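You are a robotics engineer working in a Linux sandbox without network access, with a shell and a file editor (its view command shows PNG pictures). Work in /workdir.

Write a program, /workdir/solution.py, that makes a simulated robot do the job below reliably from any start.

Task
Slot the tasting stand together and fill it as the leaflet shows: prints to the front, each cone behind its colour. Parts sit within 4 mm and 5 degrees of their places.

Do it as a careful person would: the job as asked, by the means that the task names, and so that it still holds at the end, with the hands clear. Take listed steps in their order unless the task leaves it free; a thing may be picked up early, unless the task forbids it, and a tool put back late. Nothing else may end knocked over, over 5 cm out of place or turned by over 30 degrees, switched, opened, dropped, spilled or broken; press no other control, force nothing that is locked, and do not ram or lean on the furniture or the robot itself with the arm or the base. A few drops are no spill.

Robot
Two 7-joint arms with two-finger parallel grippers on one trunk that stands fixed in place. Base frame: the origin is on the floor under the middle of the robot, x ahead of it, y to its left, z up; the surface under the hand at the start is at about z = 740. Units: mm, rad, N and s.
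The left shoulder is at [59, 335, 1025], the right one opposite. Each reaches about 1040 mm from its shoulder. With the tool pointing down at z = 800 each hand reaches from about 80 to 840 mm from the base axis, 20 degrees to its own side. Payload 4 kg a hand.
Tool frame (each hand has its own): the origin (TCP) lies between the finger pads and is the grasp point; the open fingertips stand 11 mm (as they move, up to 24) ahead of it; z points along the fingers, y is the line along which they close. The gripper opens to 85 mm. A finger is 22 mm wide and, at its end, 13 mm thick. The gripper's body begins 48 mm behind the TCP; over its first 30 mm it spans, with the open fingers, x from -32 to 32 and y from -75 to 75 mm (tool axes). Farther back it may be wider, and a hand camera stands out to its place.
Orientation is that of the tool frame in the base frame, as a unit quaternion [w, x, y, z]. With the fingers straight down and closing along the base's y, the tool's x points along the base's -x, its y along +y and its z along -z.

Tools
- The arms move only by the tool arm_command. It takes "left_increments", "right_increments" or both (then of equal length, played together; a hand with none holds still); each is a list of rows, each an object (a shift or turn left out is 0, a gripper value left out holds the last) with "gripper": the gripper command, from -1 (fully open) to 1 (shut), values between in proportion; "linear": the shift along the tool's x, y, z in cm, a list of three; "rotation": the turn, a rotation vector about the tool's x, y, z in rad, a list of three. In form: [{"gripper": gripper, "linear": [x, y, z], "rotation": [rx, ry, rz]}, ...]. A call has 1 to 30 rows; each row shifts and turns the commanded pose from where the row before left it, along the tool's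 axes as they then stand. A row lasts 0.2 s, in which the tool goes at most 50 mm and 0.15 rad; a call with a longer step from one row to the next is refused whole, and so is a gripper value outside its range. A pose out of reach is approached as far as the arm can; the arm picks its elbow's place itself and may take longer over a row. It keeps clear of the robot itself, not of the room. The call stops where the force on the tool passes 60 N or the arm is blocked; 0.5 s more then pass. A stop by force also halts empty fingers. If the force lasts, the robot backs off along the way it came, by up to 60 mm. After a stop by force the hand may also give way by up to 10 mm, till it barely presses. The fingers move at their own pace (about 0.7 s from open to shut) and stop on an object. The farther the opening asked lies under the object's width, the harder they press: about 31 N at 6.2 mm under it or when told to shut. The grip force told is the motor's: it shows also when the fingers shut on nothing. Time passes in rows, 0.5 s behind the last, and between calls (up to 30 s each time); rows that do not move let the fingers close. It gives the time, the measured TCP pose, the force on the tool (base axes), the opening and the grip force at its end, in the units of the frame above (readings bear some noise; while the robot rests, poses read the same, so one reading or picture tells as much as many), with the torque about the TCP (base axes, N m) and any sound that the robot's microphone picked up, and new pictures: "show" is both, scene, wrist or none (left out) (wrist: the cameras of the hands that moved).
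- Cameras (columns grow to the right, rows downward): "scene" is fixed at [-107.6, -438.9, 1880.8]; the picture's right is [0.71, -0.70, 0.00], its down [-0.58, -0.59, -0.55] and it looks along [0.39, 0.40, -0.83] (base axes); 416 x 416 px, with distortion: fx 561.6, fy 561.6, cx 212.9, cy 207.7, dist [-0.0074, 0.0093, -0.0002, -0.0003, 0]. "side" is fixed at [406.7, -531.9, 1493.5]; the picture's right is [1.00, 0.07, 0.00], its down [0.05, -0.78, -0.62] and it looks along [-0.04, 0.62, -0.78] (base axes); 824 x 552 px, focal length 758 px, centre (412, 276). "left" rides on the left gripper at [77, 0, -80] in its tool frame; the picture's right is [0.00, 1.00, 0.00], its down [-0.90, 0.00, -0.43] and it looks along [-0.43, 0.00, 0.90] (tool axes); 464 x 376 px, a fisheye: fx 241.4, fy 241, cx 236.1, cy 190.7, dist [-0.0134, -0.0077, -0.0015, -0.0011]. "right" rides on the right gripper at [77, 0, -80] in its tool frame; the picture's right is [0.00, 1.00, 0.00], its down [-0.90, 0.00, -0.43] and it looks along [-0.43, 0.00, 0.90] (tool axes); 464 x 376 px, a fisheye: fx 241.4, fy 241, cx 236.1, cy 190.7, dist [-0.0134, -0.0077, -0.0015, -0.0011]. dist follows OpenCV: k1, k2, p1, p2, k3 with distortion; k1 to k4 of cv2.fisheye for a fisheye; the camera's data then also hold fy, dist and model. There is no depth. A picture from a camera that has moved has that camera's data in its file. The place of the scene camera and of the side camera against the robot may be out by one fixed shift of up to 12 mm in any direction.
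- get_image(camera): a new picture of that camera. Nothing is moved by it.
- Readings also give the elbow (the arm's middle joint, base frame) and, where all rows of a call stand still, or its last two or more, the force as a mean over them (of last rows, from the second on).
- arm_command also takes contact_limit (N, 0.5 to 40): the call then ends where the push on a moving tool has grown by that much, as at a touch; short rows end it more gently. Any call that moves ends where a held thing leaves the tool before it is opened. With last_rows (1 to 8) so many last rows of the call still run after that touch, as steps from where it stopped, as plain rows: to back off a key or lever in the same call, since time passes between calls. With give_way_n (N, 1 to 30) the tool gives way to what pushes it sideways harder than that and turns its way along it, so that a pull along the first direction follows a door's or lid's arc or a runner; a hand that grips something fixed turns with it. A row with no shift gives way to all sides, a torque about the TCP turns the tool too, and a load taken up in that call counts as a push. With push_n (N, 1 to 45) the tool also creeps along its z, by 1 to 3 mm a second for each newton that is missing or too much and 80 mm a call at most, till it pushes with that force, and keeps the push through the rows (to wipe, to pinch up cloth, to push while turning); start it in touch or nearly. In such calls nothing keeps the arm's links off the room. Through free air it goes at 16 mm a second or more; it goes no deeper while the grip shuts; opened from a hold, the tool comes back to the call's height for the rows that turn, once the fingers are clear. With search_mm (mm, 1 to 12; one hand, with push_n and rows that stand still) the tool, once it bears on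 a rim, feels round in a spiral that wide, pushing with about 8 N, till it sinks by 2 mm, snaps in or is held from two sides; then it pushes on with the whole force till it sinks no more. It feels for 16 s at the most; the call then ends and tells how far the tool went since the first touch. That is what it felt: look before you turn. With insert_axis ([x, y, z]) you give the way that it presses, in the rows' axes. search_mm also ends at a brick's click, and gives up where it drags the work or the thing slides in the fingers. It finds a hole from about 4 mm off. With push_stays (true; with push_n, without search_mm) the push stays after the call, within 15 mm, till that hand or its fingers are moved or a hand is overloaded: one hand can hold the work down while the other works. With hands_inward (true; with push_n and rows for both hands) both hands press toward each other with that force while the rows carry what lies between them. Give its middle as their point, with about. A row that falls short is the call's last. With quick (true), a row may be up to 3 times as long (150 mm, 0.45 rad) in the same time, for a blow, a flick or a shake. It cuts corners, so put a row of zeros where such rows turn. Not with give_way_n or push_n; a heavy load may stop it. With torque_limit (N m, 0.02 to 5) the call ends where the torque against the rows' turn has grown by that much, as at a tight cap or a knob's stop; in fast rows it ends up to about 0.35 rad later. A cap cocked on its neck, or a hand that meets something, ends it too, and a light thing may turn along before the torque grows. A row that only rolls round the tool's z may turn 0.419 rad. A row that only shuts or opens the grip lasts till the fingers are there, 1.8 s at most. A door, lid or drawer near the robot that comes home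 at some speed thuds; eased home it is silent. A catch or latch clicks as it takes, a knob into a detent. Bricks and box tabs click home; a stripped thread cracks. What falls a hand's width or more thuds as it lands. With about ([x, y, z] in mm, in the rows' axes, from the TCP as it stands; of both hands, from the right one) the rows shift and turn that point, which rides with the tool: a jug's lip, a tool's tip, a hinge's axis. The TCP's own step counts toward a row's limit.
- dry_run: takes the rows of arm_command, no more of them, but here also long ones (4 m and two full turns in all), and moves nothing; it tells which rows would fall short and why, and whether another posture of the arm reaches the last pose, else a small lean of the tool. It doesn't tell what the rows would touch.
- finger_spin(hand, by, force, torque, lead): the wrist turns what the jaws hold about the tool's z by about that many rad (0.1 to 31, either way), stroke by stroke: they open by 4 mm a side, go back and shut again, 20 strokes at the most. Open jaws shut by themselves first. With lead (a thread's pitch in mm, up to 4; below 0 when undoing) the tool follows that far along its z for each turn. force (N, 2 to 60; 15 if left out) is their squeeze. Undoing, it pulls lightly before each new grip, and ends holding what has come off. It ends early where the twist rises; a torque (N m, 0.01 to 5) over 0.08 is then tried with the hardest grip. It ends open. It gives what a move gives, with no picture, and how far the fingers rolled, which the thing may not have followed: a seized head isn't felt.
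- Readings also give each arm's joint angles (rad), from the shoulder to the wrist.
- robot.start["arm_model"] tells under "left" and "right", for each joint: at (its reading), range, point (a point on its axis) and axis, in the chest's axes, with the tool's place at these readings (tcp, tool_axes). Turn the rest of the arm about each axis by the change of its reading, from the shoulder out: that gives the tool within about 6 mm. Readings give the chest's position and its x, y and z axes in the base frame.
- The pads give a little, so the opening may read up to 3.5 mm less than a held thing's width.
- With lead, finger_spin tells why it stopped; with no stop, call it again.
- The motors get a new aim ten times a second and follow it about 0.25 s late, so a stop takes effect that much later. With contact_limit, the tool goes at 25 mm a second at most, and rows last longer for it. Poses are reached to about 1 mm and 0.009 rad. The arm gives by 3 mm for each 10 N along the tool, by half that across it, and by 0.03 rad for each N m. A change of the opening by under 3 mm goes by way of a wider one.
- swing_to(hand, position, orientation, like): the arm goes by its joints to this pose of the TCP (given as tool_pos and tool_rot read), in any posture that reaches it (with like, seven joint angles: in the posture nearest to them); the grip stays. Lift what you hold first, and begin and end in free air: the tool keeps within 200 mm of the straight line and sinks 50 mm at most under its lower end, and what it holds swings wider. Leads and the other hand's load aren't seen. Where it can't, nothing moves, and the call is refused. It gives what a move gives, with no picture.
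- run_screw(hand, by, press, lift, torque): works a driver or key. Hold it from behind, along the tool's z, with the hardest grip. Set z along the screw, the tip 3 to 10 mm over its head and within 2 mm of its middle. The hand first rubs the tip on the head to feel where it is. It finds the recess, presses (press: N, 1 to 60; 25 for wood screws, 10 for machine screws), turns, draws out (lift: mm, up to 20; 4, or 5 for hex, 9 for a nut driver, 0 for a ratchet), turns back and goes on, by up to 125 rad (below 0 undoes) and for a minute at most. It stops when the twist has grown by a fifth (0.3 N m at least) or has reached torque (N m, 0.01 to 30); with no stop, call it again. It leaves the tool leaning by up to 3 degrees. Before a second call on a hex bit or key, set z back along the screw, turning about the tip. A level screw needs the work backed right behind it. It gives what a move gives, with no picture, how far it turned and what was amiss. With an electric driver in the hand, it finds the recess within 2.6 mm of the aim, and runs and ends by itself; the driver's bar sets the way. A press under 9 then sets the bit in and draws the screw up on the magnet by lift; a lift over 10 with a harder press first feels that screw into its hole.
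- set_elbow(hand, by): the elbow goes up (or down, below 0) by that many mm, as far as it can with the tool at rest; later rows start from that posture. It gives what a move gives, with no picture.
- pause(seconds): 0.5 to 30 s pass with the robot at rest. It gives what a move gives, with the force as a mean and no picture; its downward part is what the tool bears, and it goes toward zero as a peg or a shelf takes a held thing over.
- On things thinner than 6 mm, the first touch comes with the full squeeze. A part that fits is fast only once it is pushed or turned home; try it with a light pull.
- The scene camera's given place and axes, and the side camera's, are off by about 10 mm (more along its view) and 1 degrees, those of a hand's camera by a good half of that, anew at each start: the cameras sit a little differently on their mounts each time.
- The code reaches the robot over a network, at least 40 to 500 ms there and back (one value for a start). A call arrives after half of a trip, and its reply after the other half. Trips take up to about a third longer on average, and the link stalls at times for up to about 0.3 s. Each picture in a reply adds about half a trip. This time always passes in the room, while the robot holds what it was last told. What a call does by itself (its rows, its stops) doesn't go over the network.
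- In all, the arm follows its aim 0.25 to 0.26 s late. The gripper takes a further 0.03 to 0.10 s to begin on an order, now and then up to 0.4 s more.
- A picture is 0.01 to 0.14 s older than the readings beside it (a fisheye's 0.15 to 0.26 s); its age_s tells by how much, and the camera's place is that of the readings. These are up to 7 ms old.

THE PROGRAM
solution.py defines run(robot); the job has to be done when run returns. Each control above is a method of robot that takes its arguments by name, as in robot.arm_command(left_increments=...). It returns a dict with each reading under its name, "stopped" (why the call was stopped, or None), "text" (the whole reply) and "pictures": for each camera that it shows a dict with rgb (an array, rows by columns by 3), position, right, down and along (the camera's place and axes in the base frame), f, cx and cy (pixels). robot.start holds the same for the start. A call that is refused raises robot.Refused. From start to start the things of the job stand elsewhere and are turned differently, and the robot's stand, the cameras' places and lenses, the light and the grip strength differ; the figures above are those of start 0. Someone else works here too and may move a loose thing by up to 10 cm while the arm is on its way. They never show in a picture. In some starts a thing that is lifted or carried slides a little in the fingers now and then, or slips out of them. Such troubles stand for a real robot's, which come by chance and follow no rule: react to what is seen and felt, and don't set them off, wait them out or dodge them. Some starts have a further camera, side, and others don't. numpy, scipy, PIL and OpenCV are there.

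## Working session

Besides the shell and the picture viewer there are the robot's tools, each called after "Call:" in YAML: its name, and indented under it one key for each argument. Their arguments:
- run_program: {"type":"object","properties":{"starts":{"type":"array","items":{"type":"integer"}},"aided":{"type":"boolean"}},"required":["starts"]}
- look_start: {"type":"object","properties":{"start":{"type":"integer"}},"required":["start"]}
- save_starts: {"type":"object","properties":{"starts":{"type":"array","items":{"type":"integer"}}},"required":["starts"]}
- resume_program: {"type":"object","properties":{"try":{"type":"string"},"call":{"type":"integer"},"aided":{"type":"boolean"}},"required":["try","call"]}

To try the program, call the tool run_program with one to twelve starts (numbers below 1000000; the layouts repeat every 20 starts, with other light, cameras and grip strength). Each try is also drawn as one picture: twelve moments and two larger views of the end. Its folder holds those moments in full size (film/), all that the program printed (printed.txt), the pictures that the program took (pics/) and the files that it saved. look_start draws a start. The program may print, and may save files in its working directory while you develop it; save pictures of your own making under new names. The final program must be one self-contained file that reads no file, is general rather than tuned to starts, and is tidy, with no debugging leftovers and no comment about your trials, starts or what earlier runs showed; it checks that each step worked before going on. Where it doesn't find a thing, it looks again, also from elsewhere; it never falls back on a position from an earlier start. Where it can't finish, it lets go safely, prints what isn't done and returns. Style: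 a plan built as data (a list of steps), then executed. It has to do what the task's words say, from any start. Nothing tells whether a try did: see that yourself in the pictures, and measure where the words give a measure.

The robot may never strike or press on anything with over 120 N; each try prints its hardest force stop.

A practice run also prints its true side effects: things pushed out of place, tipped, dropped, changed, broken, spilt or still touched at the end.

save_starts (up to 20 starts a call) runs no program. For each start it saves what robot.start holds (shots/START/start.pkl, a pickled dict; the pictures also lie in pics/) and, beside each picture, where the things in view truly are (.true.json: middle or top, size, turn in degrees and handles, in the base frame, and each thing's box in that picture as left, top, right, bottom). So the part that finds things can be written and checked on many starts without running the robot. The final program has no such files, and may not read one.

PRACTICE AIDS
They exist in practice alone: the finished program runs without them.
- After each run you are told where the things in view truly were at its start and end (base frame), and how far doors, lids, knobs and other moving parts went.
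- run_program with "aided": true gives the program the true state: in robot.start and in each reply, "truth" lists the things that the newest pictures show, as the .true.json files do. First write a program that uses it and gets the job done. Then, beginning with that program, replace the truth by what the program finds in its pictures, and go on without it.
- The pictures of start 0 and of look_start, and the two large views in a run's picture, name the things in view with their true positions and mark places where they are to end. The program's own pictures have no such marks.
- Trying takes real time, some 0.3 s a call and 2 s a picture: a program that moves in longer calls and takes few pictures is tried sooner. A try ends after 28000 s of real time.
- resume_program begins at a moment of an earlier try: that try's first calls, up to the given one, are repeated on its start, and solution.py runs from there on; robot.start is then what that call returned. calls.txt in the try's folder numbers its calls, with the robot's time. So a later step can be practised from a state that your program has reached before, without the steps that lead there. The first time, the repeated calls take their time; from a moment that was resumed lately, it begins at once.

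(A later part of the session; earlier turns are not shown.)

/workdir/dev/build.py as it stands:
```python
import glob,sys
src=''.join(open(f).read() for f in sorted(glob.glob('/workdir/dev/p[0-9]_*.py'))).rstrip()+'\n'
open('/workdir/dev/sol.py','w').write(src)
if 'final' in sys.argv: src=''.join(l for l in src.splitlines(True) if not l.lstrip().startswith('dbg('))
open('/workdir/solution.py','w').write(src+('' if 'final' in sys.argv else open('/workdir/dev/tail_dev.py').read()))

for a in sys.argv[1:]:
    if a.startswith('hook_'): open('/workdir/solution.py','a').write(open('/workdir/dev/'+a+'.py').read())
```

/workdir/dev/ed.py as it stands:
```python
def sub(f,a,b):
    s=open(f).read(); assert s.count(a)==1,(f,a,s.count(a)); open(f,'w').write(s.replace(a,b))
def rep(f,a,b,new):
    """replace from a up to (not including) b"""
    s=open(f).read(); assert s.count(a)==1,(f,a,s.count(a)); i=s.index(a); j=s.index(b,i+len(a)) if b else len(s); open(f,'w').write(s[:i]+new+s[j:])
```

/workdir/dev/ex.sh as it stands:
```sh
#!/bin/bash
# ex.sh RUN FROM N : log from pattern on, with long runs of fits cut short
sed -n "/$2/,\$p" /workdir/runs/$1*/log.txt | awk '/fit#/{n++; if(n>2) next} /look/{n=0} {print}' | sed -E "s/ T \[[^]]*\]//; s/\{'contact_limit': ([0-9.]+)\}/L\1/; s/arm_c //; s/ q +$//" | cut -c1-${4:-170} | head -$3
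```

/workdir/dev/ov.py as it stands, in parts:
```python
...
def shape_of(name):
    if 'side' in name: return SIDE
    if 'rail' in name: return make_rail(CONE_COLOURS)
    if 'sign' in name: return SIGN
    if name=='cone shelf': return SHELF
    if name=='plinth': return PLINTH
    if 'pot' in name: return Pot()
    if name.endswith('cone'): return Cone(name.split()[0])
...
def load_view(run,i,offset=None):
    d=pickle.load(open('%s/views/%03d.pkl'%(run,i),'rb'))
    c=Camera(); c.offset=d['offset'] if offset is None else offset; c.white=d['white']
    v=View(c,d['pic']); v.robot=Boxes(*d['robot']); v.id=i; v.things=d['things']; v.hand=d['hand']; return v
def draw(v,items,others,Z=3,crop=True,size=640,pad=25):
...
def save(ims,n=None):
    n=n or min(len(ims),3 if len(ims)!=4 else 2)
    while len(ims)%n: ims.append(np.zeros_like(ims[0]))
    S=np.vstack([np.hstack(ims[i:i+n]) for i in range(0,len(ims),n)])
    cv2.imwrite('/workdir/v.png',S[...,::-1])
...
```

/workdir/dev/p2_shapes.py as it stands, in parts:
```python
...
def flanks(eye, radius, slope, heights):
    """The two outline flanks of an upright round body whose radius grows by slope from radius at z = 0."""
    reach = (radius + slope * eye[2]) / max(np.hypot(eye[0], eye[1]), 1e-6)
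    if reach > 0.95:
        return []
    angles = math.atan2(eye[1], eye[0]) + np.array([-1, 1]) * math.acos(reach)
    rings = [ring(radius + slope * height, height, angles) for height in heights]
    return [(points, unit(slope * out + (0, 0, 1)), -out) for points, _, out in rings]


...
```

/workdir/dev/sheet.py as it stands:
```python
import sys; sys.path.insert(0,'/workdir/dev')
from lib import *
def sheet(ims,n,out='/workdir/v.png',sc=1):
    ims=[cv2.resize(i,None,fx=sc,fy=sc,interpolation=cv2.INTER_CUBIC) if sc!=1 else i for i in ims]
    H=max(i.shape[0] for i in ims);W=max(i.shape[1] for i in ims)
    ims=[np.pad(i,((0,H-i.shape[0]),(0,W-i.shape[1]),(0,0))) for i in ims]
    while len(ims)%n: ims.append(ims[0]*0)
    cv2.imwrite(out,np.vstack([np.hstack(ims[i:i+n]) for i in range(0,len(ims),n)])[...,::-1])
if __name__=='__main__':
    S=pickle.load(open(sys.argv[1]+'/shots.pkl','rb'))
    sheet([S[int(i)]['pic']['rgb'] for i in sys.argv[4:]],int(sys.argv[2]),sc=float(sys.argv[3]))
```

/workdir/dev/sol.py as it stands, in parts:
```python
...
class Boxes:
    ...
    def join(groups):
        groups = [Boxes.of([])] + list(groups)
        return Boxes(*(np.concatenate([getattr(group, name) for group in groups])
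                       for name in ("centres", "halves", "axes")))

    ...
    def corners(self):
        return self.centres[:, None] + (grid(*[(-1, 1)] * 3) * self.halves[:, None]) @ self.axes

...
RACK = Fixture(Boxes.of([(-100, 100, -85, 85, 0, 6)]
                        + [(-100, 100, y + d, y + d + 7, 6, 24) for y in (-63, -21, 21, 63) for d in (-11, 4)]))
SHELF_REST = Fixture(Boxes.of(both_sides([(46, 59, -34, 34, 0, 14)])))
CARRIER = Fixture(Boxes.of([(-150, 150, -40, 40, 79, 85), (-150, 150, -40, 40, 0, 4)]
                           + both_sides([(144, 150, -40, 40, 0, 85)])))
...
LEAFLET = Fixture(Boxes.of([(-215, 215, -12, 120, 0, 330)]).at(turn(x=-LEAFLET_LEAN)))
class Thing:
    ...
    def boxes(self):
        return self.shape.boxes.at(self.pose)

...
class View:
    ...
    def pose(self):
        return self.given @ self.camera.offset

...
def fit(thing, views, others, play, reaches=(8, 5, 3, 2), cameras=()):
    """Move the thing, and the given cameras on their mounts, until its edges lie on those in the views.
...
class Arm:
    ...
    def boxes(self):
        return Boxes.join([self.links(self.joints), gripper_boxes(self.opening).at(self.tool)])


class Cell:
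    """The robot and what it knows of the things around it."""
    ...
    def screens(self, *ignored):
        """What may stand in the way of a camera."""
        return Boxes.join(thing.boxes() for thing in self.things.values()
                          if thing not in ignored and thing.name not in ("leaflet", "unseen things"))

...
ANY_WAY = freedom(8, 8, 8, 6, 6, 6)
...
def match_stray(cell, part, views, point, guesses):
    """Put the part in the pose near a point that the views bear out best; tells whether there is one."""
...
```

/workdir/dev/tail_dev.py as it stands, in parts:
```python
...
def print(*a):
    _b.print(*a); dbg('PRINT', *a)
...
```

View /workdir/v.png

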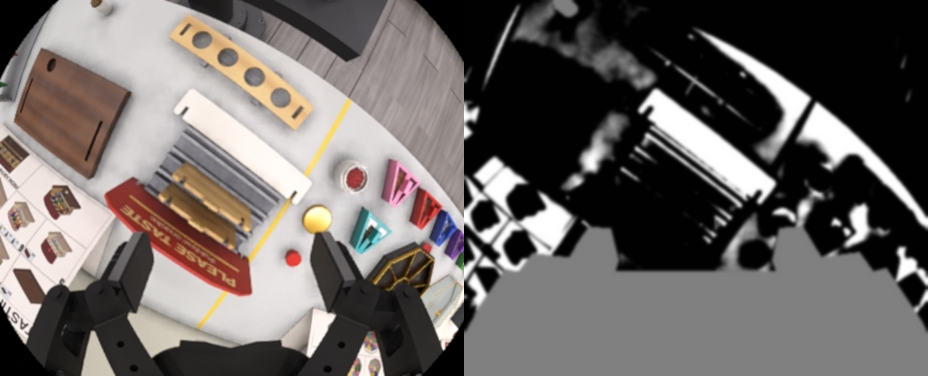

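Call:
run_program:
  starts: [0,1,2,3,16,18]

```text
start 0: the program ran to its end; ended at 581 s after 139 calls; force stops 0; side effects: none; picture: runs/018_start0/film.png
truly, at the start (base frame, mm): stand plinth middle [402.0, -9.0, 752.0], turned -92.0 degrees; side board middle [446.0, 304.0, 795.0], turned -75.0 degrees; side board middle [487.0, 315.0, 795.0], turned -75.0 degrees; label rail middle [406.0, 293.0, 771.0], turned -75.0 degrees; sign board middle [528.0, 326.0, 813.0], turned -75.0 degrees; cone shelf middle [260.0, 316.0, 757.0], turned -86.0 degrees; red sample cone middle [451.0, -218.0, 806.0], turned -83.0 degrees; yellow sample cone middle [300.0, -237.0, 806.0], turned -83.0 degrees; green sample cone middle [526.0, -209.0, 806.0], turned -83.0 degrees; blue sample cone middle [375.0, -227.0, 806.0], turned -83.0 degrees; toothpick pot middle [529.0, -5.0, 769.0], turned -116.0 degrees; cone carrier middle [413.0, -223.0, 782.0], turned -83.0 degrees; board rest middle [467.0, 310.0, 752.0], turned -75.0 degrees; leaflet middle [697.0, -14.0, 873.0], turned -92.0 degrees; shelf rest middle [260.0, 316.0, 747.0], turned -86.0 degrees; cover knob middle [506.0, 500.0, 753.0], turned 90.0 degrees
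truly, at the end (base frame, mm): stand plinth middle [402.0, -9.0, 752.0], turned -92.0 degrees; side board middle [448.0, 305.0, 795.0], turned -75.0 degrees; side board middle [486.0, 315.0, 795.0], turned -75.0 degrees; label rail middle [404.0, 295.0, 771.0], turned -75.0 degrees; sign board middle [527.0, 326.0, 813.0], turned -75.0 degrees; cone shelf middle [259.0, 319.0, 757.0], turned -86.0 degrees; red sample cone middle [450.0, -218.0, 806.0], turned -83.0 degrees; yellow sample cone middle [299.0, -237.0, 806.0], turned -83.0 degrees; green sample cone middle [447.0, -21.0, 776.0], turned -3.0 degrees; blue sample cone middle [375.0, -227.0, 806.0], turned -83.0 degrees; toothpick pot middle [529.0, -8.0, 769.0], turned -117.0 degrees; press arm middle [466.0, -595.0, 827.0], turned -90.0 degrees; pink snack pot middle [280.0, 610.0, 765.0], turned -88.0 degrees; cloth cover middle [466.0, -610.0, 798.0], turned -90.0 degrees; teal snack pot middle [393.0, 610.0, 765.0], turned -94.0 degrees; red scrap tray middle [289.0, -725.0, 751.0], turned -90.0 degrees

start 1: the program crashed; ended at 405 s after 108 calls; force stops 0; side effects: none; picture: runs/018_start1/film.png
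truly, at the start (base frame, mm): stand plinth middle [550.0, -31.0, 752.0], turned -84.0 degrees; side board middle [539.0, 325.0, 795.0], turned -83.0 degrees; side board middle [581.0, 330.0, 795.0], turned -83.0 degrees; label rail middle [497.0, 320.0, 771.0], turned -83.0 degrees; sign board middle [622.0, 335.0, 813.0], turned -83.0 degrees; cone shelf middle [377.0, 233.0, 757.0], turned -102.0 degrees; red sample cone middle [544.0, -280.0, 806.0], turned -96.0 degrees; yellow sample cone middle [392.0, -264.0, 806.0], turned -96.0 degrees; green sample cone middle [619.0, -287.0, 806.0], turned -96.0 degrees; blue sample cone middle [468.0, -272.0, 806.0], turned -96.0 degrees; toothpick pot middle [404.0, -19.0, 769.0], turned 77.0 degrees; board rest middle [560.0, 328.0, 752.0], turned -83.0 degrees; shelf rest middle [377.0, 233.0, 747.0], turned -102.0 degrees; cone carrier middle [506.0, -276.0, 782.0], turned -96.0 degrees; seed jar middle [421.0, 500.0, 763.0], turned -90.0 degrees; jar lid middle [521.0, 500.0, 746.0], turned 90.0 degrees
truly, at the end (base frame, mm): stand plinth middle [550.0, -31.0, 752.0], turned -84.0 degrees; side board middle [566.0, 144.0, 757.0], turned -158.0 degrees; side board middle [581.0, 330.0, 795.0], turned -83.0 degrees; label rail middle [497.0, 320.0, 771.0], turned -83.0 degrees; sign board middle [622.0, 335.0, 813.0], turned -83.0 degrees; cone shelf middle [383.0, 238.0, 757.0], turned -98.0 degrees; red sample cone middle [543.0, -280.0, 806.0], turned -96.0 degrees; yellow sample cone middle [392.0, -264.0, 806.0], turned -96.0 degrees; green sample cone middle [619.0, -287.0, 806.0], turned -96.0 degrees; blue sample cone middle [468.0, -272.0, 806.0], turned -97.0 degrees; toothpick pot middle [404.0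, -19.0, 769.0], turned 77.0 degrees; cone carrier middle [506.0, -276.0, 782.0], turned -96.0 degrees; pink snack pot middle [380.0, 610.0, 765.0], turned -88.0 degrees; red snack pot middle [380.0, 723.0, 765.0], turned -87.0 degrees; burnt heating bar middle [386.0, -445.0, 756.0], turned -90.0 degrees; card rest middle [386.0, -445.0, 746.0], turned -90.0 degrees
Traceback (most recent call last):
  File "solution.py", line 1939, in run
    try: _run(_Proxy(robot))
         ~~~~^^^^^^^^^^^^^^^
  File "solution.py", line 1978, in _run
    try: find_stray(cell, cell.things[step.part], [home])
         ~~~~~~~~~~^^^^^^^^^^^^^^^^^^^^^^^^^^^^^^^^^^^^^^
  File "solution.py", line 1408, in find_stray
    if not match_stray(cell, part, views, point, guesses):
           ~~~~~~~~~~~^^^^^^^^^^^^^^^^^^^^^^^^^^^^^^^^^^^
  File "solution.py", line 1391, in match_stray
    support = fit(trial, views, screens, ANY_WAY, (6, 4, 3, 2))
  File "solution.py", line 1913, in fit
    p0 = thing.pose; s = _fit(thing, views, others, play, *a, **k)
                         ~~~~^^^^^^^^^^^^^^^^^^^^^^^^^^^^^^^^^^^^^
  File "solution.py", line 542, in fit
    edges = visible_edges(view, thing, others)
  File "solution.py", line 493, in visible_edges
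    points, tangents, inward, paints = thing.shape.edges(eye)
                                       ~~~~~~~~~~~~~~~~~^^^^^
  File "solution.py", line 284, in edges
    pieces = flanks(eye, tip, self.SLOPE, list(range(6, 62, 5)) + list(range(74, 100, 3)))
  File "solution.py", line 268, in flanks
    angles = math.atan2(eye[1], eye[0]) + np.array([-1, 1]) * math.acos(reach)
                                                              ~~~~~~~~~^^^^^^^
ValueError: math domain error

start 2: the program crashed; ended at 454 s after 113 calls; force stops 0; side effects: none; picture: runs/018_start2/film.png
truly, at the start (base frame, mm): stand plinth middle [403.0, -38.0, 752.0], turned -88.0 degrees; side board middle [416.0, 313.0, 795.0], turned -101.0 degrees; side board middle [458.0, 305.0, 795.0], turned -101.0 degrees; label rail middle [375.0, 320.0, 771.0], turned -101.0 degrees; sign board middle [499.0, 297.0, 813.0], turned -101.0 degrees; cone shelf middle [256.0, 296.0, 757.0], turned -89.0 degrees; red sample cone middle [439.0, -255.0, 806.0], turned -94.0 degrees; yellow sample cone middle [288.0, -244.0, 806.0], turned -94.0 degrees; green sample cone middle [515.0, -261.0, 806.0], turned -94.0 degrees; blue sample cone middle [364.0, -250.0, 806.0], turned -94.0 degrees; toothpick pot middle [274.0, -112.0, 769.0], turned 26.0 degrees; leaflet middle [679.0, -125.0, 873.0], turned -86.0 degrees; cone carrier middle [402.0, -253.0, 782.0], turned -94.0 degrees; board rest middle [437.0, 309.0, 752.0], turned -101.0 degrees; shelf rest middle [256.0, 296.0, 747.0], turned -89.0 degrees; cover knob middle [506.0, 500.0, 753.0], turned 90.0 degrees
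truly, at the end (base frame, mm): stand plinth middle [403.0, -38.0, 752.0], turned -88.0 degrees; side board middle [419.0, 312.0, 795.0], turned -101.0 degrees; side board middle [457.0, 305.0, 795.0], turned -101.0 degrees; label rail middle [375.0, 320.0, 771.0], turned -101.0 degrees; sign board middle [498.0, 297.0, 813.0], turned -101.0 degrees; cone shelf middle [320.0, 163.0, 759.0], turned -88.0 degrees; red sample cone middle [440.0, -256.0, 806.0], turned -94.0 degrees; yellow sample cone middle [331.0, -120.0, 776.0], turned -26.0 degrees; green sample cone middle [515.0, -261.0, 806.0], turned -94.0 degrees; blue sample cone middle [364.0, -250.0, 806.0], turned -94.0 degrees; toothpick pot middle [274.0, -112.0, 769.0], turned 26.0 degrees; cone carrier middle [402.0, -253.0, 782.0], turned -94.0 degrees; pink snack pot middle [280.0, 610.0, 765.0], turned -88.0 degrees; red snack pot middle [280.0, 723.0, 765.0], turned -87.0 degrees; teal snack pot middle [393.0, 610.0, 765.0], turned -94.0 degrees; seed jar middle [321.0, 500.0, 763.0], turned -90.0 degrees
Traceback (most recent call last):
  File "solution.py", line 1939, in run
    try: _run(_Proxy(robot))
         ~~~~^^^^^^^^^^^^^^^
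  File "solution.py", line 1975, in _run
    choice = choose(cell, step) or choose(cell, Step(step.part, step.kind, step.halts[0]))
                                                                           ~~~~~~~~~~^^^
IndexError: tuple index out of range

start 3: the program crashed; ended at 392 s after 112 calls; force stops 0; side effects: none; picture: runs/018_start3/film.png
truly, at the start (base frame, mm): stand plinth middle [580.0, -62.0, 752.0], turned -86.0 degrees; side board middle [571.0, 259.0, 795.0], turned -83.0 degrees; side board middle [612.0, 265.0, 795.0], turned -83.0 degrees; label rail middle [529.0, 254.0, 771.0], turned -83.0 degrees; sign board middle [654.0, 270.0, 813.0], turned -83.0 degrees; cone shelf middle [429.0, 227.0, 757.0], turned -87.0 degrees; red sample cone middle [596.0, -308.0, 806.0], turned -98.0 degrees; yellow sample cone middle [446.0, -288.0, 806.0], turned -98.0 degrees; green sample cone middle [672.0, -318.0, 806.0], turned -98.0 degrees; blue sample cone middle [521.0, -298.0, 806.0], turned -98.0 degrees; toothpick pot middle [391.0, -54.0, 769.0], turned -167.0 degrees; cone carrier middle [559.0, -303.0, 782.0], turned -98.0 degrees; shelf rest middle [429.0, 227.0, 747.0], turned -87.0 degrees; board rest middle [592.0, 262.0, 752.0], turned -83.0 degrees; leaflet middle [835.0, -142.0, 873.0], turned -92.0 degrees; burnt heating bar middle [436.0, -495.0, 756.0], turned -90.0 degrees
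truly, at the end (base frame, mm): stand plinth middle [580.0, -62.0, 752.0], turned -86.0 degrees; side board middle [573.0, 260.0, 795.0], turned -83.0 degrees; side board middle [611.0, 265.0, 795.0], turned -83.0 degrees; label rail middle [562.0, 135.0, 767.0], turned -77.0 degrees; sign board middle [653.0, 270.0, 813.0], turned -83.0 degrees; cone shelf middle [486.0, 136.0, 761.0], turned -88.0 degrees; red sample cone middle [597.0, -308.0, 806.0], turned -98.0 degrees; yellow sample cone middle [446.0, -288.0, 806.0], turned -98.0 degrees; green sample cone middle [670.0, -223.0, 752.0], turned -104.0 degrees; blue sample cone middle [521.0, -298.0, 806.0], turned -98.0 degrees; toothpick pot middle [391.0, -54.0, 769.0], turned -167.0 degrees; leaflet middle [835.0, -142.0, 873.0], turned -92.0 degrees; cone carrier middle [559.0, -303.0, 782.0], turned -98.0 degrees; red snack pot middle [430.0, 673.0, 765.0], turned -87.0 degrees; pink snack pot middle [430.0, 560.0, 765.0], turned -88.0 degrees; blue snack pot middle [430.0, 784.0, 765.0], turned -94.0 degrees
Traceback (most recent call last):
  File "solution.py", line 1939, in run
    try: _run(_Proxy(robot))
         ~~~~^^^^^^^^^^^^^^^
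  File "solution.py", line 1978, in _run
    try: find_stray(cell, cell.things[step.part], [home])
         ~~~~~~~~~~^^^^^^^^^^^^^^^^^^^^^^^^^^^^^^^^^^^^^^
  File "solution.py", line 1408, in find_stray
    if not match_stray(cell, part, views, point, guesses):
           ~~~~~~~~~~~^^^^^^^^^^^^^^^^^^^^^^^^^^^^^^^^^^^
  File "solution.py", line 1391, in match_stray
    support = fit(trial, views, screens, ANY_WAY, (6, 4, 3, 2))
  File "solution.py", line 1913, in fit
    p0 = thing.pose; s = _fit(thing, views, others, play, *a, **k)
                         ~~~~^^^^^^^^^^^^^^^^^^^^^^^^^^^^^^^^^^^^^
  File "solution.py", line 542, in fit
    edges = visible_edges(view, thing, others)
  File "solution.py", line 493, in visible_edges
    points, tangents, inward, paints = thing.shape.edges(eye)
                                       ~~~~~~~~~~~~~~~~~^^^^^
  File "solution.py", line 284, in edges
    pieces = flanks(eye, tip, self.SLOPE, list(range(6, 62, 5)) + list(range(74, 100, 3)))
  File "solution.py", line 268, in flanks
    angles = math.atan2(eye[1], eye[0]) + np.array([-1, 1]) * math.acos(reach)
                                                              ~~~~~~~~~^^^^^^^
ValueError: math domain error

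start 16: the program crashed; ended at 215 s after 62 calls; force stops 0; side effects: none; picture: runs/018_start16/film.png
truly, at the start (base frame, mm): stand plinth middle [594.0, -20.0, 752.0], turned -32.0 degrees; side board middle [613.0, 311.0, 795.0], turned -81.0 degrees; side board middle [654.0, 318.0, 795.0], turned -81.0 degrees; label rail middle [571.0, 304.0, 771.0], turned -81.0 degrees; sign board middle [696.0, 325.0, 813.0], turned -81.0 degrees; cone shelf middle [473.0, 292.0, 757.0], turned -89.0 degrees; red sample cone middle [625.0, -245.0, 806.0], turned -90.0 degrees; yellow sample cone middle [473.0, -245.0, 806.0], turned -90.0 degrees; green sample cone middle [701.0, -245.0, 806.0], turned -90.0 degrees; blue sample cone middle [549.0, -245.0, 806.0], turned -90.0 degrees; toothpick pot middle [445.0, -342.0, 769.0], turned -176.0 degrees; cone carrier middle [587.0, -245.0, 782.0], turned -90.0 degrees; pink snack pot middle [480.0, 610.0, 765.0], turned -88.0 degrees; seed jar middle [521.0, 500.0, 763.0], turned -90.0 degrees; burnt heating bar middle [486.0, -445.0, 756.0], turned -90.0 degrees; red snack pot middle [480.0, 723.0, 765.0], turned -87.0 degrees
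truly, at the end (base frame, mm): stand plinth middle [594.0, -20.0, 752.0], turned -32.0 degrees; side board middle [537.0, 354.0, 789.0], turned -170.0 degrees; side board middle [654.0, 318.0, 795.0], turned -81.0 degrees; label rail middle [572.0, 304.0, 771.0], turned -81.0 degrees; sign board middle [696.0, 325.0, 813.0], turned -81.0 degrees; cone shelf middle [473.0, 292.0, 757.0], turned -89.0 degrees; red sample cone middle [625.0, -245.0, 806.0], turned -90.0 degrees; yellow sample cone middle [473.0, -245.0, 806.0], turned -90.0 degrees; green sample cone middle [701.0, -245.0, 806.0], turned -90.0 degrees; blue sample cone middle [549.0, -245.0, 806.0], turned -90.0 degrees; toothpick pot middle [445.0, -342.0, 769.0], turned -176.0 degrees; shelf rest middle [473.0, 292.0, 747.0], turned -89.0 degrees; board rest middle [634.0, 315.0, 752.0], turned -81.0 degrees; seed jar middle [521.0, 500.0, 763.0], turned -90.0 degrees; jar lid middle [621.0, 500.0, 746.0], turned 90.0 degrees; cover knob middle [706.0, 500.0, 753.0], turned 90.0 degrees
Traceback (most recent call last):
  File "solution.py", line 1939, in run
    try: _run(_Proxy(robot))
         ~~~~^^^^^^^^^^^^^^^
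  File "solution.py", line 1975, in _run
    choice = choose(cell, step) or choose(cell, Step(step.part, step.kind, step.halts[0]))
                                                                           ~~~~~~~~~~^^^
IndexError: tuple index out of range

start 18: the program ran to its end; ended at 563 s after 138 calls; force stops 0; side effects: none; picture: runs/018_start18/film.png
truly, at the start (base frame, mm): stand plinth middle [458.0, 31.0, 752.0], turned 81.0 degrees; side board middle [456.0, 350.0, 795.0], turned -98.0 degrees; side board middle [498.0, 344.0, 795.0], turned -98.0 degrees; label rail middle [415.0, 356.0, 771.0], turned -98.0 degrees; sign board middle [540.0, 338.0, 813.0], turned -98.0 degrees; cone shelf middle [296.0, 331.0, 757.0], turned -105.0 degrees; red sample cone middle [411.0, -200.0, 806.0], turned -94.0 degrees; yellow sample cone middle [259.0, -189.0, 806.0], turned -94.0 degrees; green sample cone middle [486.0, -205.0, 806.0], turned -94.0 degrees; blue sample cone middle [335.0, -195.0, 806.0], turned -94.0 degrees; toothpick pot middle [240.0, 34.0, 769.0], turned 78.0 degrees; board rest middle [477.0, 347.0, 752.0], turned -98.0 degrees; cone carrier middle [373.0, -197.0, 782.0], turned -94.0 degrees; leaflet middle [694.0, -3.0, 873.0], turned -90.0 degrees; shelf rest middle [296.0, 331.0, 747.0], turned -105.0 degrees; cover knob middle [506.0, 550.0, 753.0], turned 90.0 degrees
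truly, at the end (base frame, mm): stand plinth middle [458.0, 31.0, 752.0], turned 81.0 degrees; side board middle [466.0, 214.0, 788.0], turned -140.0 degrees; side board middle [498.0, 344.0, 795.0], turned -98.0 degrees; label rail middle [415.0, 356.0, 771.0], turned -98.0 degrees; sign board middle [544.0, 338.0, 813.0], turned -98.0 degrees; cone shelf middle [298.0, 327.0, 757.0], turned -103.0 degrees; red sample cone middle [410.0, -199.0, 806.0], turned -94.0 degrees; yellow sample cone middle [259.0, -188.0, 806.0], turned -94.0 degrees; green sample cone middle [486.0, -205.0, 806.0], turned -94.0 degrees; blue sample cone middle [401.0, 6.0, 776.0], turned -174.0 degrees; toothpick pot middle [252.0, 94.0, 754.0], turned -11.0 degrees; press arm middle [466.0, -545.0, 827.0], turned -90.0 degrees; seed jar middle [321.0, 550.0, 763.0], turned -90.0 degrees; red scrap tray middle [289.0, -675.0, 751.0], turned -90.0 degrees; cloth cover middle [466.0, -560.0, 798.0], turned -90.0 degrees; grey press body middle [462.0, -540.0, 789.0], turned -90.0 degrees
```

```bash
cd /workdir/dev; export OMP_NUM_THREADS=1; python3 - <<'E'
from ed import *
sub('p2_shapes.py',"    if reach > 0.95:","    if abs(reach) > 0.95:")
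E
python3 build.py; cd ..; for s in 0 1 2 3 16 18; do echo == $s; grep -E "^(STRAY|FOUND|TROUBLE|   hunt)" runs/018_start$s/log.txt | grep -v Lost | cut -c1-110 | awk '/STRAY/{printf "%s ",$0; next} /hunt/{printf "H%s ",$2; next} {sub(/FOUND [a-z ]*/,"=> "); print}'; done
```

```text
== 0
STRAY label rail [15, 16, 17, 18] [403.47 265.61 770.  ] H[0.76 => [404.29 295.76 774.82] [-0.01 -0.01  1.  ]
TROUBLE Blocked("the left arm didn't get through")
STRAY green cone [24, 25, 26, 27] [424.55 -47.01 770.  ] H[1.74 => [453.27   6.13 782.84] [0.22 0.96 0.19]
STRAY toothpick pot [30, 31, 32, 33] [502.17 -16.15 770.  ] H[0.75 => [530.17  -6.76 768.57] [-0.06 -0.03  1.  ]
== 1
STRAY front side board [15, 16, 17, 18] [551.11 173.14 770.  ] H[1.5 => [571.29 131.26 760.79] [ 0.39 -0.89  0.24]
STRAY cone shelf [21, 22, 23, 24] [386.36 221.47 770.  ] H[1.58 => [384.02 237.33 756.63] [-0.01  0.   -1.  ]
STRAY blue cone [27, 28, 29, 30] [ 476.22 -259.23  770.  ] H[0.55 == 2
STRAY label rail [15, 16, 17, 18] [375.79 291.79 770.  ] H[0.78 => [374.38 319.7  775.3 ] [-0.    0.01  1.  ]
STRAY cone shelf [21, 22, 23, 24] [332.92 140.46 770.  ] H[1.46 => [319.22 162.3  758.43] [-0.08  0.11  0.99]
STRAY yellow cone [27, 28, 29, 30] [ 332.07 -167.07  770.  ] H[1.6 => [333.81 -94.63 782.58] [0.12 0.98 0.18]
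== 3
STRAY label rail [15, 16, 17, 18] [539.69  81.96 770.  ] H[1.45 => [566.19 136.53 765.85] [ 0.98  0.22 -0.02]
STRAY cone shelf [21, 22, 23, 24] [499.45 109.01 770.  ] H[1.62 => [485.66 135.99 759.88] [0.01 0.09 1.  ]
STRAY green cone [27, 28, 29, 30] [ 624.13 -166.11  770.  ] H[1.47 == 16
STRAY front side board [15, 16, 17, 18] [569.08 209.38 770.  ] H[0.98 => [534.9  367.82 788.85] [-0.16  0.99 -0.04]
== 18
STRAY front side board [15, 16, 17, 18] [445.56 206.74 770.  ] H[1.45 => [469.58 205.14 797.26] [ 0.28 -0.7   0.66]
STRAY cone shelf [21, 22, 23, 24] [295.08 329.62 770.  ] H[1.58 => [298.25 327.7  758.87] [ 0.11 -0.03  0.99]
STRAY blue cone [27, 28, 29, 30] [404.32 -16.46 770.  ] H[1.71 => [402.99  31.93 782.52] [0.1  0.98 0.2 ]
STRAY toothpick pot [33, 34, 35, 36] [238.58  33.21 770.  ] H[1.04 => [249.81  84.86 753.83] [-0.2  -0.98  0.01]
```

```bash
cd /workdir/dev; export OMP_NUM_THREADS=1; ./ex.sh 018_start0 "STEP cone shelf" 400 200 | grep -B4 -A3 "didn't get" | cut -c1-220; cat > stray_test.py <<'E'
from ov import *
import sol,re,types
np.set_printoptions(suppress=True,precision=2,linewidth=200); sol.dbg=lambda *a:None
FIX={'rack':RACK,'shelf rest':SHELF_REST,'carrier':CARRIER,'leaflet':LEAFLET}
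def cases(prefix):
    for run in sorted(glob.glob('/workdir/runs/%s*'%prefix)):
        for l in open(run+'/log.txt'):
            m=re.match(r'STRAY (.*) \[([\d, ]+)\] \[(.*)\]',l)
            if m: yield run,m[1],eval('['+m[2]+']'),np.array(m[3].split(),float)
def setup(run,name,ids):
    vs=[load_view(run,i) for i in ids]
    cell=Cell.__new__(Cell); cell.things={k:Thing(k,FIX.get(k) or shape_of(k),p) for k,p in vs[-1].things.items()}
    return cell,cell.things[name],vs
if __name__=='__main__':
    ims=[]
    for spec in sys.argv[1:]:
        prefix,key=spec.split(':')
        for run,name,ids,pt in cases(prefix):
            if key not in name or not (run.endswith(prefix) or 'start' not in prefix): continue
            cell,part,vs=setup(run,name,ids); t=time.time(); ok=match_stray(cell,part,vs,pt,[])
            s=fit(Thing(name,part.shape,part.pose),vs,cell.screens(part),ANY_WAY,(2,))
            print(run[-11:],name,ok,part.boxes().corners.mean((0,1)),part.pose[:3,2],' '.join('%.2f/%d'%x for x in s),'%.0fs'%(time.time()-t),flush=True)
            ims+=[draw(v,[(part,(0,255,255))],cell.screens(part),size=330,pad=35) for v in vs]
    save(ims,4)
E
python3 stray_test.py 018_start1:side 018_start16:side 018_start18:side 018_start18:shelf
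```

```text
#83 323s l 2  [253.7, 315.7, 1044.9] F [0.7, -0.1, 0.0] w 85.3 0.0
look 21 left [253.7 315.8 1044.8|-150.1 t9.7]
#84 334s l 30  [163.0, 316.8, 1026.8] F [-0.1, -0.3, -1.5] w 85.3 0.1 q [-0.0, -0.4, 0.1, 2.2, -0.1, 1.4, -0.9] left hand out of reach, approached as far as the arm can: row 29 (row 29: the arm would 
#85 335s l 17  [163.2, 316.8, 1026.8] F [-0.6, 0.4, -0.3] w 85.3 0.1 q [-0.0, -0.4, 0.1, 2.2, -0.1, 1.4, -0.9] left hand out of reach, approached as far as the arm can: row 1 (row 1: the arm would mee
TROUBLE Blocked("the left arm didn't get through")
STEP green cone
#86 337s r 2  [294.9, -643.8, 1092.9] F [0.0, 0.4, -0.5] w 56.5 0.0
#87 342s r 20  [523.9, -206.9, 918.5] F [0.3, 0.2, -0.2] w 56.5 0.0 q [0.0, 0.6, -0.3, 1.6, 0.2, 1.1, -1.1] 
/018_start1 front side board True [571.29 131.26 760.79] [ 0.39 -0.89  0.24] 0.96/142 0.76/142 0.76/140 0.86/143 31s
018_start16 front side board True [534.92 367.77 788.83] [-0.16  0.99 -0.03] 0.89/122 0.95/122 0.84/140 0.94/142 25s
018_start18 front side board True [469.58 205.14 797.26] [ 0.28 -0.7   0.66] 0.92/132 0.93/134 0.81/132 0.95/121 31s
018_start18 cone shelf True [298.25 327.7  758.87] [ 0.11 -0.03  0.99] 0.95/212 0.72/212 0.77/211 0.72/211 32s
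```

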